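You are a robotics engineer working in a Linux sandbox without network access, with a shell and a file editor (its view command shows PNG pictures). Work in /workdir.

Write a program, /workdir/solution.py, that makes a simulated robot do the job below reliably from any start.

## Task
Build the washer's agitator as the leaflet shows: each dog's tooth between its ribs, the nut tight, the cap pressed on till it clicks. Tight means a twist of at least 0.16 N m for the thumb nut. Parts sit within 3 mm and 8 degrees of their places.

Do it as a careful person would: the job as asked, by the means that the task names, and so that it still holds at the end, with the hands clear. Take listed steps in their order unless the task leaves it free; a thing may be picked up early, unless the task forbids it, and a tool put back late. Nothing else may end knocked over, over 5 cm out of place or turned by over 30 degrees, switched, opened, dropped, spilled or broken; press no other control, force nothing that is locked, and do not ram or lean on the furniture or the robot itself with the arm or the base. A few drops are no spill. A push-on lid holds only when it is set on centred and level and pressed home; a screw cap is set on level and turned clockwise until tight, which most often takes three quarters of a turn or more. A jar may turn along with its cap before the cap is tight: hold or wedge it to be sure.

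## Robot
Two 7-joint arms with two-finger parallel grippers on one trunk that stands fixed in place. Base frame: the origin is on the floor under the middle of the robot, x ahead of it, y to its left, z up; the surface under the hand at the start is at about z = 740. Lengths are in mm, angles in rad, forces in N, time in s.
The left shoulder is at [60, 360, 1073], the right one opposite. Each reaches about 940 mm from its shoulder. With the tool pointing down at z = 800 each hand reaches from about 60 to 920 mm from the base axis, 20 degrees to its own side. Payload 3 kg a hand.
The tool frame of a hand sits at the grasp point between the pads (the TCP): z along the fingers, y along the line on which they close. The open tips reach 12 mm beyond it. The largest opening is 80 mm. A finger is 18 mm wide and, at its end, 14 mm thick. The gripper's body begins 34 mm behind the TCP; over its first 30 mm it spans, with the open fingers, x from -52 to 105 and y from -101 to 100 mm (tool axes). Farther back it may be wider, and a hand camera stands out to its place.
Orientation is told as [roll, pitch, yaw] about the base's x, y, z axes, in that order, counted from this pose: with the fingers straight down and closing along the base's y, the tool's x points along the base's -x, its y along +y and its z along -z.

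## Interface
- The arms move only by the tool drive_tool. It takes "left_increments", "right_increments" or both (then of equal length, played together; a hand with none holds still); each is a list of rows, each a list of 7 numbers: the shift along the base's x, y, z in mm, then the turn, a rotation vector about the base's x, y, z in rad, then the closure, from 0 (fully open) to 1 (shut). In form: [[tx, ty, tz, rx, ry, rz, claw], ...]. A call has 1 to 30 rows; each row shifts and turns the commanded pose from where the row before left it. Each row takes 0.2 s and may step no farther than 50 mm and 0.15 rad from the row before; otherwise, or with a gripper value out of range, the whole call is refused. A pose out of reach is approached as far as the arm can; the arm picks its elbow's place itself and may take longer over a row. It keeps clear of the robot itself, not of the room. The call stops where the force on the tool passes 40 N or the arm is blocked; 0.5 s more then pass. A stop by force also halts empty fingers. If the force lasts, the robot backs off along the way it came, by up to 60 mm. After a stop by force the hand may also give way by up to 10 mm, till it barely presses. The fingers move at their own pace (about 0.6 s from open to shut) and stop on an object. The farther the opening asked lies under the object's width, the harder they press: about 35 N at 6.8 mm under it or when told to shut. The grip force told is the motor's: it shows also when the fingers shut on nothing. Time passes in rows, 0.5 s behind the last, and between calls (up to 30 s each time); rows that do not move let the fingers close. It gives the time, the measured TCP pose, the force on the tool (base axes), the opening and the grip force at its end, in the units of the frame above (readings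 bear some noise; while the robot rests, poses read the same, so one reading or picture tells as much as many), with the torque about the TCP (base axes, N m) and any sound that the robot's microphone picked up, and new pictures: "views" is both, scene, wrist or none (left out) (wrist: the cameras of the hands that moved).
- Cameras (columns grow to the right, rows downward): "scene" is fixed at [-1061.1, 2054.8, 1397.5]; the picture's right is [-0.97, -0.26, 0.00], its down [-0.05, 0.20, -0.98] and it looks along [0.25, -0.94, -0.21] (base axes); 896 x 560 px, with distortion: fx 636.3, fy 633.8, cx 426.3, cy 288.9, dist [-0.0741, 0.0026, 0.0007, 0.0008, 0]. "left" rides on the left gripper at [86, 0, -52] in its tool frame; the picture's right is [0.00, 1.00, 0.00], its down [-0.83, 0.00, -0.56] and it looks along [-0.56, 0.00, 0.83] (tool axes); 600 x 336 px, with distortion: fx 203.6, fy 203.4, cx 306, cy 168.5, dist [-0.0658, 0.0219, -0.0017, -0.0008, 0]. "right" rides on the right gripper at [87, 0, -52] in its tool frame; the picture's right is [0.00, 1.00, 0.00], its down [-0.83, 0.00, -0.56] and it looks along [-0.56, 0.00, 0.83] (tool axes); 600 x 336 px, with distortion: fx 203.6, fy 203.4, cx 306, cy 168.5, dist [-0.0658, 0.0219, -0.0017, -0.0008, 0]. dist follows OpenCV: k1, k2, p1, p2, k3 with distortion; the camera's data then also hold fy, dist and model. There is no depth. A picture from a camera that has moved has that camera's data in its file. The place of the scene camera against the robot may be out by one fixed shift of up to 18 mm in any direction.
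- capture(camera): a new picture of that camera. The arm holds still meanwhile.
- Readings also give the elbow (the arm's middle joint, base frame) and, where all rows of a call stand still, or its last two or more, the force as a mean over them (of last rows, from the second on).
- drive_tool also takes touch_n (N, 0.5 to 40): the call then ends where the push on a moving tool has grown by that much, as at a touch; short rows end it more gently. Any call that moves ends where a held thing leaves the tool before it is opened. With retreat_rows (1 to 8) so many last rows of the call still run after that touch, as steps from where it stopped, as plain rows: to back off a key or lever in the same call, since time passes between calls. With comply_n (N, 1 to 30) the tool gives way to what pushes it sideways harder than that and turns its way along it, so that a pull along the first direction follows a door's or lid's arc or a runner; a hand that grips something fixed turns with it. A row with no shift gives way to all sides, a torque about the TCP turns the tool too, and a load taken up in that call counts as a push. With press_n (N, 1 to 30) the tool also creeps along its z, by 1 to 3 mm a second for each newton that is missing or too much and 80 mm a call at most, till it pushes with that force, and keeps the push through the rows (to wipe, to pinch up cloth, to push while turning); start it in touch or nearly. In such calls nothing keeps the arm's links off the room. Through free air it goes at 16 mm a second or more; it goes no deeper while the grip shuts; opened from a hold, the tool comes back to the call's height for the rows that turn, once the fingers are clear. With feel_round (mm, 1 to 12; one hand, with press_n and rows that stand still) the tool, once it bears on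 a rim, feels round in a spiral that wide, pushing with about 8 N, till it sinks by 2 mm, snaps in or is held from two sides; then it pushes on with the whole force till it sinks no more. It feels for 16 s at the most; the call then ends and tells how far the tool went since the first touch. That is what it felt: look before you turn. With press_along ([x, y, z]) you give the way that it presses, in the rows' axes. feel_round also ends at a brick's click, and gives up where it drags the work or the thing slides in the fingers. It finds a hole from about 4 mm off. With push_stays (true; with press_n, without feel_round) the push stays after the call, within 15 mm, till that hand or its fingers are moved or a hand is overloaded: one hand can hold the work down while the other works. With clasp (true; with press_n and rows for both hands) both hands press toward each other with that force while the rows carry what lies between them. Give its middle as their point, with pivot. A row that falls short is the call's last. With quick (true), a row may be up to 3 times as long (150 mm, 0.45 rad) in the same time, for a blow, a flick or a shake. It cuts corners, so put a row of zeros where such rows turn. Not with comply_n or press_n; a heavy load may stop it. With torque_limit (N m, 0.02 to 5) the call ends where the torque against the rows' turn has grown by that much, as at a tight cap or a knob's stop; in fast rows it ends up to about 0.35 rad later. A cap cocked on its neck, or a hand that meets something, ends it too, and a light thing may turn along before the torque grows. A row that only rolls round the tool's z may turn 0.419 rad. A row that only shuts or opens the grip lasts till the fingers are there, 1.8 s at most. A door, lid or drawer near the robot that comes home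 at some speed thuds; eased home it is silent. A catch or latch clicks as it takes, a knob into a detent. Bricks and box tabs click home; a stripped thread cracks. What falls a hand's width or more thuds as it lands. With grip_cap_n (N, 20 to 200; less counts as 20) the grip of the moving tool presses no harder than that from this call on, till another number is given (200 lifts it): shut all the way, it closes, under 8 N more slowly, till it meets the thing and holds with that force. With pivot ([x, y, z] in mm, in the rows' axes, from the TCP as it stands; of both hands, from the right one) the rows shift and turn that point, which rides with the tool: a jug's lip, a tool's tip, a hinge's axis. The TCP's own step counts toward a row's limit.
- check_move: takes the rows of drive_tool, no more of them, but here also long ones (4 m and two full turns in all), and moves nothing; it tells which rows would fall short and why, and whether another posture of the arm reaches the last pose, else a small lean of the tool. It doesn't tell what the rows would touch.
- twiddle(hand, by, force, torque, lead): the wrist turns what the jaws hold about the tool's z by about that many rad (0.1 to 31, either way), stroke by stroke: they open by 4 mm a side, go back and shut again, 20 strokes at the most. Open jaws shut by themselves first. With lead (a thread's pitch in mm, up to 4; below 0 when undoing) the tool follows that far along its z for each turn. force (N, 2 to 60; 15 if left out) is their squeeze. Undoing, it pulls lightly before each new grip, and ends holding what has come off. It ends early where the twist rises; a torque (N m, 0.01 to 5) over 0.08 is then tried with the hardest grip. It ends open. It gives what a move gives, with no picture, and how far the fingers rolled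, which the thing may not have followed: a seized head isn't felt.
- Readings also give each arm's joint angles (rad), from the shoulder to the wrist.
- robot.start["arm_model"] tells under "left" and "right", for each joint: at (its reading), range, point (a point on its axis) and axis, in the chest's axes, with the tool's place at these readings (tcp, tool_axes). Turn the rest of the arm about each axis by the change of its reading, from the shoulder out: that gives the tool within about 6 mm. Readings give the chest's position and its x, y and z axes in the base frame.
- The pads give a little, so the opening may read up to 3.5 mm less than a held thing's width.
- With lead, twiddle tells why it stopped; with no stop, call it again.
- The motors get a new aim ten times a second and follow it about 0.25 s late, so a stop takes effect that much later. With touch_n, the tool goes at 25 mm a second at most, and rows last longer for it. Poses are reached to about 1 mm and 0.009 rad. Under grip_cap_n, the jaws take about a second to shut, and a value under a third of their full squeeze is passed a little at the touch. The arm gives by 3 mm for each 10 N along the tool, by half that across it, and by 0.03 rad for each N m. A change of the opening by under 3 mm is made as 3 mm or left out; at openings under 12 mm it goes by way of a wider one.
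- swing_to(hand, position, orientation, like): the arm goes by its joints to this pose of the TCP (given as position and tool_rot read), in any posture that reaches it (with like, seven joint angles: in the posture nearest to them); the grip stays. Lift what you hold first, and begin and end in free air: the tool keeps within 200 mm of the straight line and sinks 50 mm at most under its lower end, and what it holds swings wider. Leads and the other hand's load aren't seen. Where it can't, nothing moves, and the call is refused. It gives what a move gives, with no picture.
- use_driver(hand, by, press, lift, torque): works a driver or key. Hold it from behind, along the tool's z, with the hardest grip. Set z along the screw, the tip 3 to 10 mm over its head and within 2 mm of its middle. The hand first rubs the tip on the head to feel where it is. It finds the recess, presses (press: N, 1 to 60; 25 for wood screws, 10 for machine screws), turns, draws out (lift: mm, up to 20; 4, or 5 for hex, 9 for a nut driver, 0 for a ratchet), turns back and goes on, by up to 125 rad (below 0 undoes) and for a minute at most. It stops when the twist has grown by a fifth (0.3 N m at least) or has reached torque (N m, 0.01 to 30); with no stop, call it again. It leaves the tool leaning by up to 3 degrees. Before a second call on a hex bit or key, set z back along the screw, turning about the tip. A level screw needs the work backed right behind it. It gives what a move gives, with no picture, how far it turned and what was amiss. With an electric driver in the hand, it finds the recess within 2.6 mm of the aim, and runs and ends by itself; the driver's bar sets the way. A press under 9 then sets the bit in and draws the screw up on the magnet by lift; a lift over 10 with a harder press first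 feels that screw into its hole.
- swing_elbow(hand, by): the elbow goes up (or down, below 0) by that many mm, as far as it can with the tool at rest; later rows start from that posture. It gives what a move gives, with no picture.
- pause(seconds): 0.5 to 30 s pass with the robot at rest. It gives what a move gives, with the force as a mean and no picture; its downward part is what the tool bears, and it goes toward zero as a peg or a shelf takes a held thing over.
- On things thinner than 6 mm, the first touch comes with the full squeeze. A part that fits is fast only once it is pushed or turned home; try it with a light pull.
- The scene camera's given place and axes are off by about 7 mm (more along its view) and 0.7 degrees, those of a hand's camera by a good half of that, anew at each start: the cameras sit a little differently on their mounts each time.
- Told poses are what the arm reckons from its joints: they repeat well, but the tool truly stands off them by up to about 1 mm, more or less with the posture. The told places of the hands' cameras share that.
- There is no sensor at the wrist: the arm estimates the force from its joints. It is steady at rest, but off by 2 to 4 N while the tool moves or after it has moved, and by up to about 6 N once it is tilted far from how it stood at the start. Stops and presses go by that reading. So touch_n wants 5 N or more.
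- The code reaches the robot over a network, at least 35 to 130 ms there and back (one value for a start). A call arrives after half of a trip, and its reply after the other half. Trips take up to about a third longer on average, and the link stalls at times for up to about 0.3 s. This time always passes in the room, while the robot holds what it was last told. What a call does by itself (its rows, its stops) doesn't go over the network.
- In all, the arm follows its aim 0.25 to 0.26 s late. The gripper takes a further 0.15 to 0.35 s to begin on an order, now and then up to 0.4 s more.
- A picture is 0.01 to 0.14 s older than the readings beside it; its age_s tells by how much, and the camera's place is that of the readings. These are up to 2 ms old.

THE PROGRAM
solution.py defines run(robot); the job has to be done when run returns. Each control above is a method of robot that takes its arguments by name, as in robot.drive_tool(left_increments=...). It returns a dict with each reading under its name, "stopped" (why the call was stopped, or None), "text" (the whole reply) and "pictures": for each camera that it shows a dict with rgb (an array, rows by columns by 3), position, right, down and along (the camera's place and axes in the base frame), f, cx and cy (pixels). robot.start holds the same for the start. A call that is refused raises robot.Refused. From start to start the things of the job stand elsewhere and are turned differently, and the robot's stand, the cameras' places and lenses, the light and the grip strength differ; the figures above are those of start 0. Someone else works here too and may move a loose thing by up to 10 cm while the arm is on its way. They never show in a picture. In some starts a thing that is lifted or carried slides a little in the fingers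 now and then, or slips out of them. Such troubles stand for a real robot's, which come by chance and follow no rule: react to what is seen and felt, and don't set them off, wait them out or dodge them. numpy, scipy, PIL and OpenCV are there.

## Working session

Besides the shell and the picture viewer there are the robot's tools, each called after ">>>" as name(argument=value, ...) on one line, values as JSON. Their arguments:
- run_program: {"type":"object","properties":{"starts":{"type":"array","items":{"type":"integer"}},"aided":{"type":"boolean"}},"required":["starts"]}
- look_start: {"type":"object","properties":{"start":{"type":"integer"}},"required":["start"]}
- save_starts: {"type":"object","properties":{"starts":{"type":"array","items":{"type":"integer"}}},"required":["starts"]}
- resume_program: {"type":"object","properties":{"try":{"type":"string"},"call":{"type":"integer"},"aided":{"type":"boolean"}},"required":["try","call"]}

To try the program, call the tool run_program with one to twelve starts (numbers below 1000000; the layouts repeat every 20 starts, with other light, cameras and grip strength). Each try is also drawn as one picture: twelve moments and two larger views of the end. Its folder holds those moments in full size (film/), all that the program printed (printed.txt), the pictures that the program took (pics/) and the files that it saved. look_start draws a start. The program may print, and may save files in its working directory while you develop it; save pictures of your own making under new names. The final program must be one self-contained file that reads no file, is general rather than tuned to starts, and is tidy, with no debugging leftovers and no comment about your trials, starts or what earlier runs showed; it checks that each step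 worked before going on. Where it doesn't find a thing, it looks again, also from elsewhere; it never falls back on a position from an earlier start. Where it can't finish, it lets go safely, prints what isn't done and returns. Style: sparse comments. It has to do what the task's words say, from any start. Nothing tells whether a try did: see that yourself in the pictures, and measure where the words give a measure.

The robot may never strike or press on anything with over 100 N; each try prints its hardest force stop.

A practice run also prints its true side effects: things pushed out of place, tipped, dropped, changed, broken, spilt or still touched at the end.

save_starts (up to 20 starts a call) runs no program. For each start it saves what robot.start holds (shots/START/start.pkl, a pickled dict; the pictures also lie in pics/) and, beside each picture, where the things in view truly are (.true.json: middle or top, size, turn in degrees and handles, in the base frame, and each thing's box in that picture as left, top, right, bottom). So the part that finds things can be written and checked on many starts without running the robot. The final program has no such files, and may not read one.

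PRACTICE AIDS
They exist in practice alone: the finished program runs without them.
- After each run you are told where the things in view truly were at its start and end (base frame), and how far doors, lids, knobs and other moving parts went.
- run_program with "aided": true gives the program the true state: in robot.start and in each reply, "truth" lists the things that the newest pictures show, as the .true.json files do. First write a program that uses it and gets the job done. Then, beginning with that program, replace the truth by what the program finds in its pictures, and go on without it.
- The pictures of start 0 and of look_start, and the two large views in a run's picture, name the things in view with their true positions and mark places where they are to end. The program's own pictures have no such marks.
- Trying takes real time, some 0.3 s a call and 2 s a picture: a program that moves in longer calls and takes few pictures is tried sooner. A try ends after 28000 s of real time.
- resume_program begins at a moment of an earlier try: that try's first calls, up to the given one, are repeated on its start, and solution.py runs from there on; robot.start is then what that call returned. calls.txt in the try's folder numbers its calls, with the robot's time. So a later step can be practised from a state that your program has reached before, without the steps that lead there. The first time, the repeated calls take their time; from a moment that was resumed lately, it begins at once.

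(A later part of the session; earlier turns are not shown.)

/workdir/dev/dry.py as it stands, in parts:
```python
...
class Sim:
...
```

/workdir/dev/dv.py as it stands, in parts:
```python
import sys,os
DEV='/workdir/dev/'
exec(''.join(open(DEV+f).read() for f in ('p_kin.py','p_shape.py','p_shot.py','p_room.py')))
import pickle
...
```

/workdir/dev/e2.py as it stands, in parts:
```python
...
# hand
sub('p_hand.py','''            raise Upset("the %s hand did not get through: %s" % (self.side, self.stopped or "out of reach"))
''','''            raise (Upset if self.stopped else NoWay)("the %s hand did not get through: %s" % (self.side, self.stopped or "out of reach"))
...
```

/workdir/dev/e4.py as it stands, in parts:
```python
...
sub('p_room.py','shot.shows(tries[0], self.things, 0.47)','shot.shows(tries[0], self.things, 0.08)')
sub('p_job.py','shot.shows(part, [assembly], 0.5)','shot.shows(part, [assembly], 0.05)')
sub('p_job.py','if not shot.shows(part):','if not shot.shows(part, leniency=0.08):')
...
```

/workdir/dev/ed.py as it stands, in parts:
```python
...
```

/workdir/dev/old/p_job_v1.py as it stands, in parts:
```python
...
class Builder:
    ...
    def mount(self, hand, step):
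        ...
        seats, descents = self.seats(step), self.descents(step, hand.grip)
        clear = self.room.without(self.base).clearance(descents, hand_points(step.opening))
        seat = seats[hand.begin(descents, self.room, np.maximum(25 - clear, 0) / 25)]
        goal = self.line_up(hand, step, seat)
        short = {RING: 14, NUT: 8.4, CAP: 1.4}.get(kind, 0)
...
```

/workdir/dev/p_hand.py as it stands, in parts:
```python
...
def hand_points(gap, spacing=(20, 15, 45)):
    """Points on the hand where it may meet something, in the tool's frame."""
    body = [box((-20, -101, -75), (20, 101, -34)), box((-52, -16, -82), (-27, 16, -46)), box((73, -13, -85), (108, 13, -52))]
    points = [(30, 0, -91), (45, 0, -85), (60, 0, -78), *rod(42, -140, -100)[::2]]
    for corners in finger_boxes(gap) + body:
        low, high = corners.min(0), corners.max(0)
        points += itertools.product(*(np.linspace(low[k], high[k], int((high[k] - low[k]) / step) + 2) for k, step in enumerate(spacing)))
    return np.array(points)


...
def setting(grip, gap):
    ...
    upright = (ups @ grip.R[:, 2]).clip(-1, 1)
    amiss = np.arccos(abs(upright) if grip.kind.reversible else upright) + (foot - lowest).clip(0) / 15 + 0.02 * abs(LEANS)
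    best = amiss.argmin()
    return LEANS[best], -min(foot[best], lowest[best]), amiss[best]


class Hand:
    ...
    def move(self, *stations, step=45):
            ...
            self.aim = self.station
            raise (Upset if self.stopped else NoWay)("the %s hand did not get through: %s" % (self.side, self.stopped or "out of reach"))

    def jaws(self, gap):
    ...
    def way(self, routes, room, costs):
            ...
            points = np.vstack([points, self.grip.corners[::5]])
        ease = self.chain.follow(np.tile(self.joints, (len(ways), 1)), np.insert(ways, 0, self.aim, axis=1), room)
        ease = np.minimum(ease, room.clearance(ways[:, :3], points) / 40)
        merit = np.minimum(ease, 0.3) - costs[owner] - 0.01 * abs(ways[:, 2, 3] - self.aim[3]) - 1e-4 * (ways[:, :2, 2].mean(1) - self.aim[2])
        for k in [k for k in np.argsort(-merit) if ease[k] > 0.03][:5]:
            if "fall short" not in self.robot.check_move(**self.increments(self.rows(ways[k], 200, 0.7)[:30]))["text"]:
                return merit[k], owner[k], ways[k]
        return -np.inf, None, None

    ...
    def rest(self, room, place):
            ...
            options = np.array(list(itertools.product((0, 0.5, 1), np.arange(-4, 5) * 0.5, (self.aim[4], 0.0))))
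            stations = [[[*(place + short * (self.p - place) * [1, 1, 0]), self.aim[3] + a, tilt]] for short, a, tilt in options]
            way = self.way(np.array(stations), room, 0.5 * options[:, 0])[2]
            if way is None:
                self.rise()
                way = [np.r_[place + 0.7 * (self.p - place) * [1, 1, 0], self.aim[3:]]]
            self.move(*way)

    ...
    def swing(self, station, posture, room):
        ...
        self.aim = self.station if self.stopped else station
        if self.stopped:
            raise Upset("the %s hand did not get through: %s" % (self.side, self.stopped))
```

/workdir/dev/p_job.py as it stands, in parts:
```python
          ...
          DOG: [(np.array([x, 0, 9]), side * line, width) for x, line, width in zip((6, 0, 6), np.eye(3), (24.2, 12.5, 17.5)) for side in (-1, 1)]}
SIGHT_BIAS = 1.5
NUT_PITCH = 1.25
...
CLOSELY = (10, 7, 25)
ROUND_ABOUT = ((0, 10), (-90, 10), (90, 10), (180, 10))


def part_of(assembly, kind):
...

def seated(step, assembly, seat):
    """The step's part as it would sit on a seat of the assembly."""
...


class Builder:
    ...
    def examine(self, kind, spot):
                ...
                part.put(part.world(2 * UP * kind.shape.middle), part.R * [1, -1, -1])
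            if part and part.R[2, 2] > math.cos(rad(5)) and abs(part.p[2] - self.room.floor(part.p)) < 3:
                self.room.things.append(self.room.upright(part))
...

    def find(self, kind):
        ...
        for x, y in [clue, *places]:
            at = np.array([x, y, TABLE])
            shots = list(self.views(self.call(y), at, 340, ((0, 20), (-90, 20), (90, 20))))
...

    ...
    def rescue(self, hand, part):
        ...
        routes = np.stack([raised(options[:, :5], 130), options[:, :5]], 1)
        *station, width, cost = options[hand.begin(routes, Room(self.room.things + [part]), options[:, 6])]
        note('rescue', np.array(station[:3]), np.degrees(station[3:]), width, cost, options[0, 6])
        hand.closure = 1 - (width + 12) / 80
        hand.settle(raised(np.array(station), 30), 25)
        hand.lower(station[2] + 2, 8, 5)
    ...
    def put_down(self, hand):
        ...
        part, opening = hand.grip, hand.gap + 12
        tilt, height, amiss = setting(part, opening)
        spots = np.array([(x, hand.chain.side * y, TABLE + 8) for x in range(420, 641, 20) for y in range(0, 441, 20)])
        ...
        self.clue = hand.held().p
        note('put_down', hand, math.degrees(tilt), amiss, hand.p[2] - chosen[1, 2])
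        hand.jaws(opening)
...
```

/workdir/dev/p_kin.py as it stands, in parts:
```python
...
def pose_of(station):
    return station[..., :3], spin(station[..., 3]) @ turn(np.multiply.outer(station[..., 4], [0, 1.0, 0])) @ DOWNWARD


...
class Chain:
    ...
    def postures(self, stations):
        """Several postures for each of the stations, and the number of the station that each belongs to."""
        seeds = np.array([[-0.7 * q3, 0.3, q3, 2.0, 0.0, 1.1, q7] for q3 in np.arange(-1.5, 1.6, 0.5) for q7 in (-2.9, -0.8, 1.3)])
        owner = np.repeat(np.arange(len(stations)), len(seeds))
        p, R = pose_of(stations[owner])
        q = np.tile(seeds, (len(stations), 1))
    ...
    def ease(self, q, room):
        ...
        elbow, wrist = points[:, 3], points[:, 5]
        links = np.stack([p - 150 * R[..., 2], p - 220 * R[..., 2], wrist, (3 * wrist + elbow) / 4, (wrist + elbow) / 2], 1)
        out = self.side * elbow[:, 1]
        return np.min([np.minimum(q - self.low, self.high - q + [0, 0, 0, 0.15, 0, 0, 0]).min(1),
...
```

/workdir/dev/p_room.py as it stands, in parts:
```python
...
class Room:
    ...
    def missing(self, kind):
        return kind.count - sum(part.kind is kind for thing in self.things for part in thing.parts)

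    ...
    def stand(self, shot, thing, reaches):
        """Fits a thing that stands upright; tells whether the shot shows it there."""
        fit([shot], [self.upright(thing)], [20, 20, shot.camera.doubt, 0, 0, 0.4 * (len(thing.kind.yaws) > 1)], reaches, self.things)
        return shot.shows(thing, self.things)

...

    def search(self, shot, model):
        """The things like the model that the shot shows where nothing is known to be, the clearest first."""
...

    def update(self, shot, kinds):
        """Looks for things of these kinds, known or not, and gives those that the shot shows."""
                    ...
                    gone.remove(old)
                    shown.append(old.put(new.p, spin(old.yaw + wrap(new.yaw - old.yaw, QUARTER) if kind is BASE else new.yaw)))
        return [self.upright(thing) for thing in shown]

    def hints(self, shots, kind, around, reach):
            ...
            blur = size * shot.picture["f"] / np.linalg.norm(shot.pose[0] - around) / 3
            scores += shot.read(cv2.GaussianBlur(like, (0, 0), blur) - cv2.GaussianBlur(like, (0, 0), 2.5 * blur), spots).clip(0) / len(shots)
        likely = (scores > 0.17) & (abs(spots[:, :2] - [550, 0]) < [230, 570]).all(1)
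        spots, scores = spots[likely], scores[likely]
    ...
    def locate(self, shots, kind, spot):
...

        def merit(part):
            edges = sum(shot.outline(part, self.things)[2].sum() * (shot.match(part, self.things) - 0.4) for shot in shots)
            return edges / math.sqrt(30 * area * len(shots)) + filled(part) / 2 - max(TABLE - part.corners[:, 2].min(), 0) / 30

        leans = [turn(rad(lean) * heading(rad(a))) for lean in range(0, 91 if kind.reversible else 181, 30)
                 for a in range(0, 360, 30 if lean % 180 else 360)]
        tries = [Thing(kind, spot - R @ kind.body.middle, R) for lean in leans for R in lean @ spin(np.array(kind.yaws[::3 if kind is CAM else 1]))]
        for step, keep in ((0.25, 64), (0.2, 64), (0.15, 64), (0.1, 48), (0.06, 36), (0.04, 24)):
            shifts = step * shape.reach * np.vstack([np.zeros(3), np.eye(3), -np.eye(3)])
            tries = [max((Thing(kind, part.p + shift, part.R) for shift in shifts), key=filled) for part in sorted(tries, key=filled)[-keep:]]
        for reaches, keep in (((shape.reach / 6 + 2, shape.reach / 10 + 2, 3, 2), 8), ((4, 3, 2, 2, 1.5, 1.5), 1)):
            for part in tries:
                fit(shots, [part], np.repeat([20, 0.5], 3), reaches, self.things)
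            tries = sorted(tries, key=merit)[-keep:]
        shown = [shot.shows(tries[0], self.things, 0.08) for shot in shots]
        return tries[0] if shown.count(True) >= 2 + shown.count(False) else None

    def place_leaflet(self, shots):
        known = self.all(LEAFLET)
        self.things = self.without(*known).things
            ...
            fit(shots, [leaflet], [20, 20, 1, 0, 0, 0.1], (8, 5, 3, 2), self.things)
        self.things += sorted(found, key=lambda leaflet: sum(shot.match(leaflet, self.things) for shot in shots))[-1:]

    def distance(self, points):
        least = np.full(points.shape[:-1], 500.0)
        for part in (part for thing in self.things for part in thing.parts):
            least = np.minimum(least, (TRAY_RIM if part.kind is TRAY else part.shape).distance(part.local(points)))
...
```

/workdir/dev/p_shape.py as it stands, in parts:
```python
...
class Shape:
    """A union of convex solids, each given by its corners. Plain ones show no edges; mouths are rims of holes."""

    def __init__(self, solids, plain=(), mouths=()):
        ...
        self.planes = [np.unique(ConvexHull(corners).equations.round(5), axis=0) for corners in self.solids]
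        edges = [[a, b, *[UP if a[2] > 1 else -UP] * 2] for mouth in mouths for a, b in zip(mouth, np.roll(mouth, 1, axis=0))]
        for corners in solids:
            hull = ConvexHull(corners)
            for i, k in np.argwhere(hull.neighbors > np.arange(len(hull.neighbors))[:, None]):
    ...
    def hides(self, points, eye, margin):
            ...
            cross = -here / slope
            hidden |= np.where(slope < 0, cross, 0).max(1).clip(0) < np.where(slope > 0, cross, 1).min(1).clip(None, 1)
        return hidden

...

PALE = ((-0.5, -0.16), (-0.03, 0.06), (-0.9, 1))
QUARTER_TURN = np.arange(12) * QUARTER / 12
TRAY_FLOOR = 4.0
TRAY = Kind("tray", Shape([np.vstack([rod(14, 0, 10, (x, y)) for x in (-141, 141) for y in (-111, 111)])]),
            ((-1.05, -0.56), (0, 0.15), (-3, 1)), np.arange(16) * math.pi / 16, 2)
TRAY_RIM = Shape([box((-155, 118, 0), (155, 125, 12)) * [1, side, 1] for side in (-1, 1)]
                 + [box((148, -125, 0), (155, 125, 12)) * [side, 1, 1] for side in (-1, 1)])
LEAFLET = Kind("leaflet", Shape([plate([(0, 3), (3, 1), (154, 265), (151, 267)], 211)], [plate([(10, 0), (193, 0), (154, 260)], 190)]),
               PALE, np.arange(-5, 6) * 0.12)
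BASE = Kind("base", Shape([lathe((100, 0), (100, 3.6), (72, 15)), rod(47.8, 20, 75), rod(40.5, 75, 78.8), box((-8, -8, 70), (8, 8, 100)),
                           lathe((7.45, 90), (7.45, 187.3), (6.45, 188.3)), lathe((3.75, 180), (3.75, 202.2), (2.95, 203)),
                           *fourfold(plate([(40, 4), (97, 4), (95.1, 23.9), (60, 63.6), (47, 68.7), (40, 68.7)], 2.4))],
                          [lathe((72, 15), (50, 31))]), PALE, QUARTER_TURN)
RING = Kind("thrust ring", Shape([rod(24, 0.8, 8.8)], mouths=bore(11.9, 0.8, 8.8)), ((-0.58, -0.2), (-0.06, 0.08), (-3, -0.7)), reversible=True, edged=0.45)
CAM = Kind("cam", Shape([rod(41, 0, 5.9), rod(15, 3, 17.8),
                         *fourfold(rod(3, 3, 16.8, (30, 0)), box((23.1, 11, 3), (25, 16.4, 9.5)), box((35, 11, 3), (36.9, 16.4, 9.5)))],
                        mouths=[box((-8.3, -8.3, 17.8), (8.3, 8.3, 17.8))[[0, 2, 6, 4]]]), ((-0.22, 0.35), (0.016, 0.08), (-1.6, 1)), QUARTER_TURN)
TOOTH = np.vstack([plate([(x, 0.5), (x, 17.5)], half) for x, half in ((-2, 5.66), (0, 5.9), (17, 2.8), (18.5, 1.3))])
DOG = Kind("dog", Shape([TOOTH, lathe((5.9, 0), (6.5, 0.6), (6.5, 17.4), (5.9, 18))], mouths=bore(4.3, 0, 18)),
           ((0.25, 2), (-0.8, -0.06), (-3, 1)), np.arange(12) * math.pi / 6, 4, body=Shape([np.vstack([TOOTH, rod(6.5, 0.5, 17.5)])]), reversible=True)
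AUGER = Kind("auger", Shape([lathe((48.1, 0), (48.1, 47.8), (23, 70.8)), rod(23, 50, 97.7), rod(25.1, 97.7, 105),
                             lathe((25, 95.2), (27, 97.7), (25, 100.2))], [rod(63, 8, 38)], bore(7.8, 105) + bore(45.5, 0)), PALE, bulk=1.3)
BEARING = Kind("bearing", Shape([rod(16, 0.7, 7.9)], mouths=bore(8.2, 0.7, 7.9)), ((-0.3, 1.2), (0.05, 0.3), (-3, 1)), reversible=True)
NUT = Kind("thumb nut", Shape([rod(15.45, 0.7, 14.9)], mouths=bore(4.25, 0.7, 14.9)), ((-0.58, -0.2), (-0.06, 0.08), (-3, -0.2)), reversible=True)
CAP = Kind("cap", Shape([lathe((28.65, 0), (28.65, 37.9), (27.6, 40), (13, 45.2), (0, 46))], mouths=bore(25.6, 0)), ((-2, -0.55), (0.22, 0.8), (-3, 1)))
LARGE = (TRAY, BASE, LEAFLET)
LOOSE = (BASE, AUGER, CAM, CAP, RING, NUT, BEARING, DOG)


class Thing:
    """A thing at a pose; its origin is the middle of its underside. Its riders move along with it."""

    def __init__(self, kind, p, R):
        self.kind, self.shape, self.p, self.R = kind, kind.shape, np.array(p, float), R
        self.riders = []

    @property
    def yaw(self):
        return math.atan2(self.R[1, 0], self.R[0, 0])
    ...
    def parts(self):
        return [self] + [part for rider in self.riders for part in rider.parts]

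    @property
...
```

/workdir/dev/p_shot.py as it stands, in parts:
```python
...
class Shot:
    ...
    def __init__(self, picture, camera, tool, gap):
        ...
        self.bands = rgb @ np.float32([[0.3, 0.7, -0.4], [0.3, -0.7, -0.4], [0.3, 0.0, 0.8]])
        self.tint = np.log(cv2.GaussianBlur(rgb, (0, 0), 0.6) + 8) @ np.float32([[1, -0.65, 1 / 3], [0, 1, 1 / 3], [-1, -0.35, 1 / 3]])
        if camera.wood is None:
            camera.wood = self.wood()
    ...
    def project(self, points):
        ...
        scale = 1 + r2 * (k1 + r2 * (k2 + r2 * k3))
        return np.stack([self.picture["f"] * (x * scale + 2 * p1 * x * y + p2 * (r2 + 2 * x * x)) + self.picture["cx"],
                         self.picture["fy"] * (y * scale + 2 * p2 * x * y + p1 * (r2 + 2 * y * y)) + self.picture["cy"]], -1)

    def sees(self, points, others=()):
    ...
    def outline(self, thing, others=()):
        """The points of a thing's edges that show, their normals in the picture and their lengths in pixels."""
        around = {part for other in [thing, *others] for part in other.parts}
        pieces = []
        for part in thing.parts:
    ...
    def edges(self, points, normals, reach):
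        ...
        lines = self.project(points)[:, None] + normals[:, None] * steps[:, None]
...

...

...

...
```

```bash
cd /workdir/dev; cat > /tmp/p1.py <<'E'
import sys; sys.path.insert(0,'/workdir/dev')
from ed import *
f='p_kin.py'
sub(f,'''    return station[..., :3], spin(station[..., 3]) @ turn(np.multiply.outer(station[..., 4], [0, 1.0, 0])) @ DOWNWARD
''','''    lean = turn(np.multiply.outer(station[..., 4], [0, 1.0, 0]))
    return station[..., :3], spin(station[..., 3]) @ lean @ DOWNWARD
''')
sub(f,'''        seeds = np.array([[-0.7 * q3, 0.3, q3, 2.0, 0.0, 1.1, q7] for q3 in np.arange(-1.5, 1.6, 0.5) for q7 in (-2.9, -0.8, 1.3)])
''','''        seeds = np.array([[-0.7 * q3, 0.3, q3, 2.0, 0.0, 1.1, q7]
                          for q3 in np.arange(-1.5, 1.6, 0.5) for q7 in (-2.9, -0.8, 1.3)])
''')
sub(f,'''        links = np.stack([p - 150 * R[..., 2], p - 220 * R[..., 2], wrist, (3 * wrist + elbow) / 4, (wrist + elbow) / 2], 1)
''','''        forearm = [wrist + share * (elbow - wrist) for share in (0, 0.25, 0.5)]
        links = np.stack([p - 150 * R[..., 2], p - 220 * R[..., 2], *forearm], 1)
''')
f='p_shape.py'
sub(f,'''    """A union of convex solids, each given by its corners. Plain ones show no edges; mouths are rims of holes."""''',
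 '''    """A union of convex solids, each given by its corners. Plain ones show no edges; mouths are rims of holes."""''')
sub(f,'''        edges = [[a, b, *[UP if a[2] > 1 else -UP] * 2] for mouth in mouths for a, b in zip(mouth, np.roll(mouth, 1, axis=0))]
''','''        edges = [[a, b, *[UP if a[2] > 1 else -UP] * 2]
                 for mouth in mouths for a, b in zip(mouth, np.roll(mouth, 1, axis=0))]
''')
sub(f,'''            hidden |= np.where(slope < 0, cross, 0).max(1).clip(0) < np.where(slope > 0, cross, 1).min(1).clip(None, 1)
''','''            enters, leaves = np.where(slope < 0, cross, 0).max(1), np.where(slope > 0, cross, 1).min(1)
            hidden |= enters.clip(0) < leaves.clip(None, 1)
''')
block(f,'PALE = (','LARGE = (','''PALE = ((-0.5, -0.16), (-0.03, 0.06), (-0.9, 1))
QUARTER_TURN = np.arange(12) * QUARTER / 12
TRAY_FLOOR = 4.0
TRAY_RIM = Shape([box((-155, 118, 0), (155, 125, 12)) * [1, side, 1] for side in (-1, 1)]
                 + [box((148, -125, 0), (155, 125, 12)) * [side, 1, 1] for side in (-1, 1)])
VANE = plate([(40, 4), (97, 4), (95.1, 23.9), (60, 63.6), (47, 68.7), (40, 68.7)], 2.4)
PIN_AND_RIBS = rod(3, 3, 16.8, (30, 0)), box((23.1, 11, 3), (25, 16.4, 9.5)), box((35, 11, 3), (36.9, 16.4, 9.5))
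TOOTH = np.vstack([plate([(x, 0.5), (x, 17.5)], half) for x, half in ((-2, 5.66), (0, 5.9), (17, 2.8), (18.5, 1.3))])

TRAY = Kind("tray", Shape([np.vstack([rod(14, 0, 10, (x, y)) for x in (-141, 141) for y in (-111, 111)])]),
            ((-1.05, -0.56), (0, 0.15), (-3, 1)), np.arange(16) * math.pi / 16, 2)
LEAFLET = Kind("leaflet", Shape([plate([(0, 3), (3, 1), (154, 265), (151, 267)], 211)],
                                [plate([(10, 0), (193, 0), (154, 260)], 190)]),
               PALE, np.arange(-5, 6) * 0.12)
BASE = Kind("base", Shape([lathe((100, 0), (100, 3.6), (72, 15)), rod(47.8, 20, 75), rod(40.5, 75, 78.8),
                           box((-8, -8, 70), (8, 8, 100)), lathe((7.45, 90), (7.45, 187.3), (6.45, 188.3)),
                           lathe((3.75, 180), (3.75, 202.2), (2.95, 203)), *fourfold(VANE)],
                          [lathe((72, 15), (50, 31))]),
            PALE, QUARTER_TURN)
RING = Kind("thrust ring", Shape([rod(24, 0.8, 8.8)], mouths=bore(11.9, 0.8, 8.8)),
            ((-0.58, -0.2), (-0.06, 0.08), (-3, -0.7)), reversible=True, edged=0.45)
CAM = Kind("cam", Shape([rod(41, 0, 5.9), rod(15, 3, 17.8), *fourfold(*PIN_AND_RIBS)],
                        mouths=[box((-8.3, -8.3, 17.8), (8.3, 8.3, 17.8))[[0, 2, 6, 4]]]),
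           ((-0.22, 0.35), (0.016, 0.08), (-1.6, 1)), QUARTER_TURN)
DOG = Kind("dog", Shape([TOOTH, lathe((5.9, 0), (6.5, 0.6), (6.5, 17.4), (5.9, 18))], mouths=bore(4.3, 0, 18)),
           ((0.25, 2), (-0.8, -0.06), (-3, 1)), np.arange(12) * math.pi / 6, 4,
           body=Shape([np.vstack([TOOTH, rod(6.5, 0.5, 17.5)])]), reversible=True)
AUGER = Kind("auger", Shape([lathe((48.1, 0), (48.1, 47.8), (23, 70.8)), rod(23, 50, 97.7), rod(25.1, 97.7, 105),
                             lathe((25, 95.2), (27, 97.7), (25, 100.2))],
                            [rod(63, 8, 38)], bore(7.8, 105) + bore(45.5, 0)),
             PALE, bulk=1.3)
BEARING = Kind("bearing", Shape([rod(16, 0.7, 7.9)], mouths=bore(8.2, 0.7, 7.9)),
               ((-0.3, 1.2), (0.05, 0.3), (-3, 1)), reversible=True)
NUT = Kind("thumb nut", Shape([rod(15.45, 0.7, 14.9)], mouths=bore(4.25, 0.7, 14.9)),
           ((-0.58, -0.2), (-0.06, 0.08), (-3, -0.2)), reversible=True)
CAP = Kind("cap", Shape([lathe((28.65, 0), (28.65, 37.9), (27.6, 40), (13, 45.2), (0, 46))], mouths=bore(25.6, 0)),
           ((-2, -0.55), (0.22, 0.8), (-3, 1)))
''')
f='p_shot.py'
sub(f,'''        self.tint = np.log(cv2.GaussianBlur(rgb, (0, 0), 0.6) + 8) @ np.float32([[1, -0.65, 1 / 3], [0, 1, 1 / 3], [-1, -0.35, 1 / 3]])
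''','''        levels = np.log(cv2.GaussianBlur(rgb, (0, 0), 0.6) + 8)
        self.tint = levels @ np.float32([[1, -0.65, 1 / 3], [0, 1, 1 / 3], [-1, -0.35, 1 / 3]])
''')
sub(f,'''        return np.stack([self.picture["f"] * (x * scale + 2 * p1 * x * y + p2 * (r2 + 2 * x * x)) + self.picture["cx"],
                         self.picture["fy"] * (y * scale + 2 * p2 * x * y + p1 * (r2 + 2 * y * y)) + self.picture["cy"]], -1)
''','''        u = x * scale + 2 * p1 * x * y + p2 * (r2 + 2 * x * x)
        v = y * scale + 2 * p2 * x * y + p1 * (r2 + 2 * y * y)
        return np.stack([self.picture["f"] * u + self.picture["cx"], self.picture["fy"] * v + self.picture["cy"]], -1)
''')
sub(f,'''        profile = np.mean([sample(self.bands, lines + k * normals[:, None, ::-1] * [-1, 1]) for k in (-1, 0, 1)], axis=0)
''','''        along = normals[:, None, ::-1] * [-1, 1]
        profile = np.mean([sample(self.bands, lines + k * along) for k in (-1, 0, 1)], axis=0)
''')
sub(f,'''        offsets = steps[2:-2][best[1]] + 0.25 * ((left - right) / np.minimum(left - 2 * middle + right, -1e-6))[best].clip(-1, 1)
''','''        peak = (left - right) / np.minimum(left - 2 * middle + right, -1e-6)
        offsets = steps[2:-2][best[1]] + 0.25 * peak[best].clip(-1, 1)
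''')
sub(f,'''            cv2.fillConvexPoly(cover, cv2.convexHull((16 * self.project(corners @ R.T + p)).astype(np.int32)), 1, shift=4)
''','''            hull = cv2.convexHull((16 * self.project(corners @ R.T + p)).astype(np.int32))
            cv2.fillConvexPoly(cover, hull, 1, shift=4)
''')
sub(f,'''"""A picture that is 1 where the colour is the kind's, 0 where it is not, and 0.5 over the fingers and the margin."""''',
      '''"""A picture that is 1 where the colour is the kind's, else 0, and 0.5 over the fingers and the margin."""''')
sub(f,'''        return self.sees(thing.world(thing.kind.body.skin(1)), {part for other in others for part in other.parts} - set(thing.parts))
''','''        return self.sees(thing.world(thing.kind.body.skin(1)), set(parts_of(others)) - set(thing.parts))
''')
sub(f,'''        around = {part for other in [thing, *others] for part in other.parts}
''','''        around = set(parts_of([thing, *others]))
''')
sub(f,'''        for part in (part for thing in things if thing.kind is not TRAY for part in thing.parts):
''','''        for part in parts_of(thing for thing in things if thing.kind is not TRAY):
''')
sub(f,'''"""Moves the things, within their leeway along and about the axes, till their edges lie on those in the shots."""''',
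      '''"""Moves the things, within their leeway along and about the axes, till their edges lie on those in the shots."""''')
f='p_shape.py'
sub(f,'''        return [self] + [part for rider in self.riders for part in rider.parts]
''','''        return [self] + parts_of(self.riders)
''')
open(f,'a').write('''

def parts_of(things):
    return [part for thing in things for part in thing.parts]
''')
f='p_room.py'
sub(f,'sum(part.kind is kind for thing in self.things for part in thing.parts)','sum(part.kind is kind for part in parts_of(self.things))')
sub(f,'''        fit([shot], [self.upright(thing)], [20, 20, shot.camera.doubt, 0, 0, 0.4 * (len(thing.kind.yaws) > 1)], reaches, self.things)
''','''        leeway = [20, 20, shot.camera.doubt, 0, 0, 0.4 * (len(thing.kind.yaws) > 1)]
        fit([shot], [self.upright(thing)], leeway, reaches, self.things)
''')
block(f,'    def search(self','    def update(self','''    def candidates(self, shot, kind):
        """Spots where the middle of an upright thing might be, and how well its colour fits there at each yaw."""
        shape, like = kind.body, shot.likeness(kind)
        step = min(shape.size / 6, 15)
        ahead = np.arange(650, 1050, step) if kind is LEAFLET else np.arange(260, 900, step)
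        spots = np.stack(np.meshgrid(ahead, np.arange(-620, 620, step), 0.0), -1).reshape(-1, 3)
        spots[:, 2] = self.floor(spots, kind) + shape.middle[2]

        def coloured(points):
            return shot.read(like, spots[:, None] + points).mean(1)

        if kind not in LARGE:
            spots = spots[self.over_tray(spots, 90)]
        if kind is not LEAFLET:
            spots = spots[coloured(shape.skin(0.7, 6) - shape.middle) > 0.55]
            spots = spots[shot.sees(spots, parts_of(self.things))]
        inner, outer = (np.vstack([shape.skin(scale * kind.bulk, 29) for scale in scales]) - shape.middle
                        for scales in ((0.7, 0.9), (1.12, 1.3)))
        return spots, np.array([coloured(inner @ R.T) - 0.7 * coloured(outer @ R.T) for R in spin(np.array(kind.yaws))])

    def search(self, shot, model):
        """The things like the model that the shot shows where nothing is known to be, the clearest first."""
        kind, shape = model.kind, model.kind.body
        spots, scores = self.candidates(shot, kind)
        found = []
        for _ in range(4 + kind.count):
            if not (scores > 0.25).any():
                break
            near = np.linalg.norm(spots - spots[scores.max(0).argmax()], axis=1) < shape.size * 0.7
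            tries = []
            for yaw, score in zip(kind.yaws, scores[:, near]):
                if score.max() > scores.max() - 0.25:
                    tries.append(model.copy().put(spots[near][score.argmax()] - spin(yaw) @ shape.middle, spin(yaw)))
                    self.stand(shot, tries[-1], (8, 5, 3) if shape.size > 50 else (5, 3, 2))
            scores[:, near] = 0
            best = max(tries, key=lambda thing: shot.match(thing, self.things))
            shown = self.stand(shot, best, (3, 2, 1.5, 1.5))
            if shown and (kind is LEAFLET or shot.in_view(best, self.things).mean() > 0.6):
                found.append(best)
        found.sort(key=lambda thing: -shot.match(thing, self.things))
        return [thing for k, thing in enumerate(found)
                if all(thing.apart(other) > 0.9 * shape.size for other in self.all(kind) + found[:k])]

''')
sub(f,'''                    shown.append(old.put(new.p, spin(old.yaw + wrap(new.yaw - old.yaw, QUARTER) if kind is BASE else new.yaw)))
''','''                    yaw = old.yaw + wrap(new.yaw - old.yaw, QUARTER) if kind is BASE else new.yaw
                    shown.append(old.put(new.p, spin(yaw)))
''')
sub(f,'''            scores += shot.read(cv2.GaussianBlur(like, (0, 0), blur) - cv2.GaussianBlur(like, (0, 0), 2.5 * blur), spots).clip(0) / len(shots)
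''','''            patches = cv2.GaussianBlur(like, (0, 0), blur) - cv2.GaussianBlur(like, (0, 0), 2.5 * blur)
            scores += shot.read(patches, spots).clip(0) / len(shots)
''')
block(f,'        def merit(part):','        shown = [shot.shows(tries[0]','''        def merit(part):
            edges = sum(shot.outline(part, self.things)[2].sum() * (shot.match(part, self.things) - 0.4)
                        for shot in shots)
            sunk = max(TABLE - part.corners[:, 2].min(), 0)
            return edges / math.sqrt(30 * area * len(shots)) + filled(part) / 2 - sunk / 30

        leans = [turn(rad(lean) * heading(rad(a))) for lean in range(0, 91 if kind.reversible else 181, 30)
                 for a in range(0, 360, 30 if lean % 180 else 360)]
        spins = spin(np.array(kind.yaws[::3 if kind is CAM else 1]))
        tries = [Thing(kind, spot - R @ kind.body.middle, R) for lean in leans for R in lean @ spins]
        for step, keep in ((0.25, 64), (0.2, 64), (0.15, 64), (0.1, 48), (0.06, 36), (0.04, 24)):
            shifts = step * shape.reach * np.vstack([np.zeros(3), np.eye(3), -np.eye(3)])
            tries = [max((Thing(kind, part.p + shift, part.R) for shift in shifts), key=filled)
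                     for part in sorted(tries, key=filled)[-keep:]]
        for reaches, keep in (((shape.reach / 6 + 2, shape.reach / 10 + 2, 3, 2), 8), ((4, 3, 2, 2, 1.5, 1.5), 1)):
            for part in tries:
                fit(shots, [part], np.repeat([20, 0.5], 3), reaches, self.things)
            tries = sorted(tries, key=merit)[-keep:]
''')
sub(f,'''        self.things += sorted(found, key=lambda leaflet: sum(shot.match(leaflet, self.things) for shot in shots))[-1:]
''','''        self.things += sorted(found, key=lambda thing: sum(shot.match(thing, self.things) for shot in shots))[-1:]
''')
sub(f,'for part in (part for thing in self.things for part in thing.parts):','for part in parts_of(self.things):')
f='p_hand.py'
sub(f,'''    body = [box((-20, -101, -75), (20, 101, -34)), box((-52, -16, -82), (-27, 16, -46)), box((73, -13, -85), (108, 13, -52))]
''','''    body = [box((-20, -101, -75), (20, 101, -34)), box((-52, -16, -82), (-27, 16, -46)),
            box((73, -13, -85), (108, 13, -52))]
''')
sub(f,'''        points += itertools.product(*(np.linspace(low[k], high[k], int((high[k] - low[k]) / step) + 2) for k, step in enumerate(spacing)))
''','''        points += itertools.product(*map(np.linspace, low, high, ((high - low) / spacing).astype(int) + 2))
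''')
sub(f,'''    amiss = np.arccos(abs(upright) if grip.kind.reversible else upright) + (foot - lowest).clip(0) / 15 + 0.02 * abs(LEANS)
''','''    askew = np.arccos(abs(upright) if grip.kind.reversible else upright)
    amiss = askew + (foot - lowest).clip(0) / 15 + 0.02 * abs(LEANS)
''')
sub(f,'''            raise (Upset if self.stopped else NoWay)("the %s hand did not get through: %s" % (self.side, self.stopped or "out of reach"))
''','''            if self.stopped:
                raise Upset("the %s hand did not get through: %s" % (self.side, self.stopped))
            raise NoWay("the %s arm does not reach far enough" % self.side)
''')
sub(f,'''        ease = self.chain.follow(np.tile(self.joints, (len(ways), 1)), np.insert(ways, 0, self.aim, axis=1), room)
''','''        ease = self.chain.follow(np.tile(self.joints, (len(ways), 1)), np.insert(ways, 0, self.aim, axis=1), room)
''')
sub(f,'''        merit = np.minimum(ease, 0.3) - costs[owner] - 0.01 * abs(ways[:, 2, 3] - self.aim[3]) - 1e-4 * (ways[:, :2, 2].mean(1) - self.aim[2])
        for k in [k for k in np.argsort(-merit) if ease[k] > 0.03][:5]:
            if "fall short" not in self.robot.check_move(**self.increments(self.rows(ways[k], 200, 0.7)[:30]))["text"]:
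''','''        detour = 0.01 * abs(ways[:, 2, 3] - self.aim[3]) + 1e-4 * (ways[:, :2, 2].mean(1) - self.aim[2])
        merit = np.minimum(ease, 0.3) - costs[owner] - detour
        for k in [k for k in np.argsort(-merit) if ease[k] > 0.03][:5]:
            if "fall short" not in self.robot.check_move(**self.increments(self.rows(ways[k], 200, 0.7)[:30]))["text"]:
''')
sub(f,'''            stations = [[[*(place + short * (self.p - place) * [1, 1, 0]), self.aim[3] + a, tilt]] for short, a, tilt in options]
''','''            back = (self.p - place) * [1, 1, 0]
            stations = [[[*(place + short * back), self.aim[3] + a, tilt]] for short, a, tilt in options]
''')
sub(f,"way = [np.r_[place + 0.7 * (self.p - place) * [1, 1, 0], self.aim[3:]]]","way = [np.r_[place + 0.7 * back, self.aim[3:]]]")
E
python /tmp/p1.py; for f in p_kin p_shape p_shot p_room p_hand p_job; do grep -v '^ *note(' $f.py | awk -v f=$f 'length>120 {print f": "$0}'; done
```

```text
p_job: CLASPS = {RING: across(46.5, 4.8), CAM: across(28.8, 13, count=4), AUGER: across(54.3, 97.7), BEARING: across(30.8, 4.3),
p_job:           DOG: [(np.array([x, 0, 9]), side * line, width) for x, line, width in zip((6, 0, 6), np.eye(3), (24.2, 12.5, 17.5)) for side in (-1, 1)]}
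p_job:                 shots = list(self.views(hand, self.base.p + UP * 115, 260, ((0, 34), (0, 0), (-90, 0), (-90, 34), (90, 34), (90, 0))))
p_job:         return Room(self.room.things + [hand.held()]).update(shot, [kind for kind in kinds if kind is not hand.grip.kind])
p_job:         """A loose part of the kind. One that is missing comes first: it is looked for all over, and may lie in any pose."""
p_job:         places = sorted(itertools.product((430, 630), (-430, -220, 0, 220, 440)), key=lambda place: np.linalg.norm(place - clue))
p_job:         part = tipped if gain > 0.1 or gain > 0.01 and abs(turn_of(tipped.R @ level.R.T) @ axes[:, 1]) > rad(3) else level
p_job:         return [(p, turned) for p, R in step.seats if all(np.linalg.norm(p - other) > 10 for other in taken) for turned in step.turns(R)]
p_job:         return descents, np.maximum(25 - self.room.without(self.base).clearance(descents, hand_points(step.opening)), 0) / 25
p_job:         """Goes above a part, turned so that the arm can also take it to a seat; gives the part's axes as it is to be held,
p_job:                     options.append([*station, width, 0.2 * amiss + 0.6 * max(amiss - 0.25, 0) + abs(line[2]) / 2 + 0.02 * math.hypot(x, depth)])
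p_job:         merit = np.minimum(self.room.distance(spots) - part.shape.reach, 70) - 0.06 * np.linalg.norm((spots - [500, hand.chain.side * 220, 0])[:, :2], axis=1)
p_job:         part_of(self.base, step.host).riders.append(seated(step, self.base, seat if step.kind is DOG else (seat[0], np.eye(3))))
p_job:         sits = (abs(part.p[2] - due.p[2]) < 3 and abs(step.twist(part, due)) < rad(8) and part.R[2, 2] > math.cos(rad(5))
p_job:         """Looks at the assembly from all round, and counts in just those of the step's parts that sit on their seats."""
p_job:         """Starts afresh after an upset. A part lost over the assembly may have dropped on to its seat, or jolted the dogs."""
p_job:         if self.room.missing(step.kind) and self.clue is not None and np.linalg.norm((self.clue - self.base.p)[:2]) < 120:
```

```bash
cd /workdir/dev; cat > /tmp/p2.py <<'E'
import sys; sys.path.insert(0,'/workdir/dev')
from ed import *
f='p_job.py'
block(f,'CLASPS = {','SIGHT_BIAS','''CLASPS = {RING: across(46.5, 4.8), CAM: across(28.8, 13, count=4), AUGER: across(54.3, 97.7),
          BEARING: across(30.8, 4.3), NUT: across(30.1, 7.8), CAP: across(56.4, 12, 28),
          DOG: [(np.array([x, 0, 9]), side * line, width)
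                for x, line, width in zip((6, 0, 6), np.eye(3), (24.2, 12.5, 17.5)) for side in (-1, 1)]}
''')
sub(f,'''ROUND_ABOUT = ((0, 10), (-90, 10), (90, 10), (180, 10))
''','''ROUND_ABOUT = ((0, 10), (-90, 10), (90, 10), (180, 10))
HIGH_AND_LOW = ((0, 34), (0, 0), (-90, 0), (-90, 34), (90, 34), (90, 0))
''')
sub(f,"260, ((0, 34), (0, 0), (-90, 0), (-90, 34), (90, 34), (90, 0))))","260, HIGH_AND_LOW))")
sub(f,'''        return Room(self.room.things + [hand.held()]).update(shot, [kind for kind in kinds if kind is not hand.grip.kind])
''','''        others = [kind for kind in kinds if kind is not hand.grip.kind]
        return Room(self.room.things + [hand.held()]).update(shot, others)
''')
block(f,'        """A loose part of the kind.',"            at = np.array([x, y, TABLE])",'''        """A loose part of the kind. A missing one comes first: it is looked for all over, and may lie in any pose."""
        if not self.room.missing(kind):
            return self.room.all(kind)[0]
        likely = [tray.p[:2] for tray in self.room.all(TRAY)] if self.clue is None else [self.clue[:2]]
        table = sorted(itertools.product((430, 630), (-430, -220, 0, 220, 440)),
                       key=lambda place: min((math.dist(place, spot) for spot in likely), default=0))
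        for x, y in likely + table:
''')
sub(f,'''        part = tipped if gain > 0.1 or gain > 0.01 and abs(turn_of(tipped.R @ level.R.T) @ axes[:, 1]) > rad(3) else level
''','''        tip = abs(turn_of(tipped.R @ level.R.T) @ axes[:, 1])
        part = tipped if gain > (0.01 if tip > rad(3) else 0.1) else level
''')
sub(f,'''        return [(p, turned) for p, R in step.seats if all(np.linalg.norm(p - other) > 10 for other in taken) for turned in step.turns(R)]
''','''        free = [(p, R) for p, R in step.seats if all(math.dist(p, other) > 10 for other in taken)]
        return [(p, turned) for p, R in free for turned in step.turns(R)]
''')
sub(f,'''        return descents, np.maximum(25 - self.room.without(self.base).clearance(descents, hand_points(step.opening)), 0) / 25
''','''        clear = self.room.without(self.base).clearance(descents, hand_points(step.opening))
        return descents, np.maximum(25 - clear, 0) / 25
''')
sub(f,'''        """Goes above a part, turned so that the arm can also take it to a seat; gives the part's axes as it is to be held,
        or None where it cannot be taken in the usual way."""''','''        """Goes above a part, turned so that the arm can also take it to a seat.
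        Gives the part's axes as it is to be held, or None where it cannot be taken in the usual way."""''')
sub(f,'''                    options.append([*station, width, 0.2 * amiss + 0.6 * max(amiss - 0.25, 0) + abs(line[2]) / 2 + 0.02 * math.hypot(x, depth)])
''','''                    cost = 0.2 * amiss + 0.6 * max(amiss - 0.25, 0) + abs(line[2]) / 2 + 0.02 * math.hypot(x, depth)
                    options.append([*station, width, cost])
''')
sub(f,'''        *station, width, cost = options[hand.begin(routes, Room(self.room.things + [part]), options[:, 6])]
        note('rescue', np.array(station[:3]), np.degrees(station[3:]), width, cost, options[0, 6])
''','''        chosen = options[hand.begin(routes, Room(self.room.things + [part]), options[:, 6])]
        station, width = chosen[:5], chosen[5]
        note('rescue', np.array(station[:3]), np.degrees(station[3:]), width, chosen[6], options[0, 6])
''')
sub(f,"hand.settle(raised(np.array(station), 30), 25)","hand.settle(raised(station, 30), 25)")
sub(f,"tilt, height, amiss = setting(part, opening)","tilt, height, _ = setting(part, opening)")
sub(f,"math.degrees(tilt), amiss, hand.p[2]","math.degrees(tilt), hand.p[2]")
sub(f,'''        merit = np.minimum(self.room.distance(spots) - part.shape.reach, 70) - 0.06 * np.linalg.norm((spots - [500, hand.chain.side * 220, 0])[:, :2], axis=1)
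''','''        far = np.linalg.norm(spots[:, :2] - [500, hand.chain.side * 220], axis=1)
        merit = np.minimum(self.room.distance(spots) - part.shape.reach, 70) - 0.06 * far
''')
sub(f,'''        part_of(self.base, step.host).riders.append(seated(step, self.base, seat if step.kind is DOG else (seat[0], np.eye(3))))
''','''        part = seated(step, self.base, seat if step.kind is DOG else (seat[0], np.eye(3)))
        part_of(self.base, step.host).riders.append(part)
''')
sub(f,'''        sits = (abs(part.p[2] - due.p[2]) < 3 and abs(step.twist(part, due)) < rad(8) and part.R[2, 2] > math.cos(rad(5))
                and np.mean(clearest) > 0.5 and (True in shown or False not in shown))
''','''        sits = (abs(part.p[2] - due.p[2]) < 3 and abs(step.twist(part, due)) < rad(8) and is_level(part)
                and np.mean(clearest) > 0.5 and (True in shown or False not in shown))
''')
sub(f,"if part and part.R[2, 2] > math.cos(rad(5)) and abs(","if part and is_level(part) and abs(")
sub(f,'''def seated(step''','''def is_level(part):
    return part.R[2, 2] > math.cos(rad(5))


def seated(step''')
sub(f,'"""Looks at the assembly from all round, and counts in just those of the step\'s parts that sit on their seats."""','"""Looks at the assembly from all round, and counts in just those of the step\'s parts that sit right."""')
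sub(f,'"""Starts afresh after an upset. A part lost over the assembly may have dropped on to its seat, or jolted the dogs."""','"""Starts afresh after an upset. A part lost over the assembly may be on its seat, or have jolted the dogs."""')
sub(f,'''        if self.room.missing(step.kind) and self.clue is not None and np.linalg.norm((self.clue - self.base.p)[:2]) < 120:
''','''        if self.room.missing(step.kind) and self.clue is not None and math.dist(self.clue[:2], self.base.p[:2]) < 120:
''')
E
python /tmp/p2.py; cat > mk.sh <<'E'
#!/bin/sh
cd /workdir/dev
if [ $# = 0 ]; then cat p_kin.py p_shape.py p_shot.py p_room.py p_hand.py p_job.py | grep -v '^ *note(' > ../solution.py
else cat p_kin.py p_shape.py p_shot.py p_room.py p_hand.py p_job.py "$@" > ../solution.py; fi
python -c "import ast;ast.parse(open('../solution.py').read())"; wc -l ../solution.py
E
./mk.sh; awk 'length>120' ../solution.py; grep -n "note\|truth" ../solution.py; python - <<'E'
import ast,collections,builtins
src=open('/workdir/solution.py').read(); t=ast.parse(src)
names=collections.Counter(n.id for n in ast.walk(t) if isinstance(n,ast.Name) and isinstance(n.ctx,ast.Load))
attrs=collections.Counter(n.attr for n in ast.walk(t) if isinstance(n,ast.Attribute) and isinstance(n.ctx,ast.Load))
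for n in ast.walk(t):
    if isinstance(n,(ast.FunctionDef,ast.ClassDef)) and not names[n.name] and not attrs[n.name]: print('unused',n.name)
    if isinstance(n,ast.Attribute) and isinstance(n.ctx,ast.Store) and not attrs[n.attr]: print('unused attr',n.attr)
    if isinstance(n,(ast.Import,ast.ImportFrom)):
        for a in n.names:
            if not names[a.asname or a.name]: print('unused import',a.name)
    if isinstance(n,ast.FunctionDef):
        loads={m.id for m in ast.walk(n) if isinstance(m,ast.Name) and isinstance(m.ctx,ast.Load)}
        for m in ast.walk(n):
            if isinstance(m,ast.Name) and isinstance(m.ctx,ast.Store) and m.id not in loads and m.id!='_': print('unused local',n.name,m.id)
        for a in n.args.args:
            if a.arg not in loads and a.arg!='self': print('unused arg',n.name,a.arg)
for n in t.body:
    if isinstance(n,ast.Assign) and not names[n.targets[0].id]: print('unused const',n.targets[0].id)
ns={}; exec(src,ns); print('ok')
E
```

```text
1493 ../solution.py
unused run
unused __post_init__
ok
```

```bash
cd /workdir/dev; sed -i 's/^SEED, FUSE = .*/SEED, FUSE = 5, (13, 24)/; s/^CHANCE = .*/CHANCE = dict(auger=1, dog=0.3)/' d_drop.py; ./mk.sh d_wrap.py d_drop.py
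```

```text
1598 ../solution.py
```

>>> run_program(starts=[1,2,3,18], aided=true)

```text
start 1: the program ran to its end; ended at 710 s after 344 calls; force stops 0; side effects: none; picture: runs/033_start1/film.png
truly, at the start (base frame, mm): agitator base middle [524.0, -48.0, 841.0], turned 71.0 degrees; thrust ring middle [605.0, 204.0, 748.0], turned -81.0 degrees; ratchet cam middle [579.0, 306.0, 753.0], turned -81.0 degrees; ratchet dog middle [419.0, 267.0, 753.0], turned -71.0 degrees; ratchet dog middle [431.0, 190.0, 753.0], turned -96.0 degrees; ratchet dog middle [489.0, 276.0, 753.0], turned -89.0 degrees; ratchet dog middle [499.0, 204.0, 753.0], turned -61.0 degrees; spiral auger middle [576.0, -386.0, 796.0], turned -90.0 degrees; bronze bearing middle [441.0, -310.0, 748.0], turned -90.0 degrees; thumb nut middle [416.0, -377.0, 751.0], turned -90.0 degrees; agitator cap middle [445.0, -453.0, 767.0], turned -90.0 degrees; blue auger tray middle [516.0, -385.0, 746.0], turned -90.0 degrees; blue ratchet tray middle [512.0, 250.0, 746.0], turned -81.0 degrees; agitator leaflet middle [819.0, -43.0, 873.0], turned -96.0 degrees
truly, at the end (base frame, mm): agitator base middle [524.0, -49.0, 841.0], turned 71.0 degrees; ratchet cam middle [524.0, -49.0, 837.0], turned -107.0 degrees; ratchet dog middle [505.0, -26.0, 843.0], turned 120.0 degrees; ratchet dog middle [501.0, -68.0, 843.0], turned -150.0 degrees; ratchet dog middle [544.0, -72.0, 843.0], turned -62.0 degrees; ratchet dog middle [548.0, -29.0, 843.0], turned 30.0 degrees; spiral auger middle [525.0, -48.0, 868.0], turned -78.0 degrees; bronze bearing middle [525.0, -48.0, 924.0], turned -79.0 degrees; agitator cap middle [525.0, -48.0, 935.0], turned -80.0 degrees
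#39 dog has been moved; cpu 97

start 2: the program ran to its end; ended at 1241 s after 600 calls; force stops 2, the hardest at 40 N; side effects: none; picture: runs/033_start2/film.png
truly, at the start (base frame, mm): agitator base middle [517.0, 76.0, 841.0], turned 72.0 degrees; thrust ring middle [579.0, 362.0, 748.0], turned -93.0 degrees; ratchet cam middle [574.0, 467.0, 753.0], turned -93.0 degrees; ratchet dog middle [410.0, 462.0, 753.0], turned -83.0 degrees; ratchet dog middle [405.0, 384.0, 753.0], turned -108.0 degrees; ratchet dog middle [480.0, 456.0, 753.0], turned -101.0 degrees; ratchet dog middle [475.0, 384.0, 753.0], turned -73.0 degrees; spiral auger middle [575.0, -230.0, 796.0], turned -84.0 degrees; bronze bearing middle [432.0, -171.0, 748.0], turned -84.0 degrees; thumb nut middle [415.0, -240.0, 751.0], turned -84.0 degrees; agitator cap middle [453.0, -312.0, 767.0], turned -84.0 degrees; blue ratchet tray middle [497.0, 426.0, 746.0], turned -93.0 degrees; blue auger tray middle [515.0, -237.0, 746.0], turned -84.0 degrees; agitator leaflet middle [831.0, 142.0, 873.0], turned -81.0 degrees
truly, at the end (base frame, mm): agitator base middle [517.0, 77.0, 841.0], turned 72.0 degrees; spiral auger middle [517.0, 77.0, 868.0], turned -72.0 degrees; bronze bearing middle [517.0, 77.0, 924.0], turned -72.0 degrees; thumb nut middle [517.0, 77.0, 936.0], turned -91.0 degrees; agitator cap middle [517.0, 77.0, 935.0], turned -67.0 degrees
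#45 right hand did not get through: stopped in row 9 (right ; #45 right hand did not get through: stopped in row 2 (right ; cpu 159

start 3: the program ran to its end; ended at 1005 s after 493 calls; force stops 0; side effects: none; picture: runs/033_start3/film.png
truly, at the start (base frame, mm): agitator base middle [601.0, 6.0, 841.0], turned -152.0 degrees; thrust ring middle [660.0, 232.0, 748.0], turned -91.0 degrees; ratchet cam middle [652.0, 337.0, 753.0], turned -91.0 degrees; ratchet dog middle [487.0, 325.0, 753.0], turned -81.0 degrees; ratchet dog middle [486.0, 247.0, 753.0], turned -106.0 degrees; ratchet dog middle [557.0, 322.0, 753.0], turned -99.0 degrees; ratchet dog middle [556.0, 250.0, 753.0], turned -71.0 degrees; spiral auger middle [619.0, -290.0, 796.0], turned -82.0 degrees; bronze bearing middle [475.0, -235.0, 748.0], turned -82.0 degrees; thumb nut middle [460.0, -305.0, 751.0], turned -82.0 degrees; agitator cap middle [500.0, -376.0, 767.0], turned -82.0 degrees; blue ratchet tray middle [576.0, 293.0, 746.0], turned -91.0 degrees; blue auger tray middle [560.0, -298.0, 746.0], turned -82.0 degrees
truly, at the end (base frame, mm): agitator base middle [601.0, 6.0, 841.0], turned -153.0 degrees; spiral auger middle [601.0, 6.0, 868.0], turned -84.0 degrees; bronze bearing middle [601.0, 6.0, 924.0], turned -76.0 degrees; thumb nut middle [601.0, 6.0, 936.0], turned -82.0 degrees; agitator cap middle [601.0, 6.0, 935.0], turned -85.0 degrees
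#31 grip on the dog is not right; cpu 132

start 18: the program ran to its end; ended at 667 s after 331 calls; force stops 0; side effects: none; picture: runs/033_start18/film.png
truly, at the start (base frame, mm): agitator base middle [460.0, -20.0, 841.0], turned 167.0 degrees; thrust ring middle [553.0, 267.0, 748.0], turned -81.0 degrees; ratchet cam middle [526.0, 369.0, 753.0], turned -81.0 degrees; ratchet dog middle [366.0, 330.0, 753.0], turned -71.0 degrees; ratchet dog middle [378.0, 253.0, 753.0], turned -96.0 degrees; ratchet dog middle [436.0, 339.0, 753.0], turned -89.0 degrees; ratchet dog middle [447.0, 268.0, 753.0], turned -61.0 degrees; spiral auger middle [535.0, -305.0, 796.0], turned -92.0 degrees; bronze bearing middle [403.0, -225.0, 748.0], turned -92.0 degrees; blue auger tray middle [475.0, -303.0, 746.0], turned -92.0 degrees; blue ratchet tray middle [459.0, 313.0, 746.0], turned -81.0 degrees; agitator leaflet middle [766.0, 50.0, 873.0], turned -86.0 degrees
truly, at the end (base frame, mm): agitator base middle [460.0, -20.0, 841.0], turned 167.0 degrees; ratchet cam middle [460.0, -20.0, 837.0], turned -103.0 degrees; ratchet dog middle [438.0, -41.0, 843.0], turned -148.0 degrees; ratchet dog middle [483.0, 1.0, 843.0], turned 33.0 degrees; ratchet dog middle [481.0, -42.0, 843.0], turned -63.0 degrees; ratchet dog middle [439.0, 3.0, 843.0], turned 122.0 degrees; spiral auger middle [460.0, -19.0, 868.0], turned -106.0 degrees; bronze bearing middle [460.0, -19.0, 924.0], turned -106.0 degrees; thumb nut middle [460.0, -20.0, 936.0], turned -97.0 degrees; agitator cap middle [460.0, -19.0, 935.0], turned -106.0 degrees
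cpu 78
```

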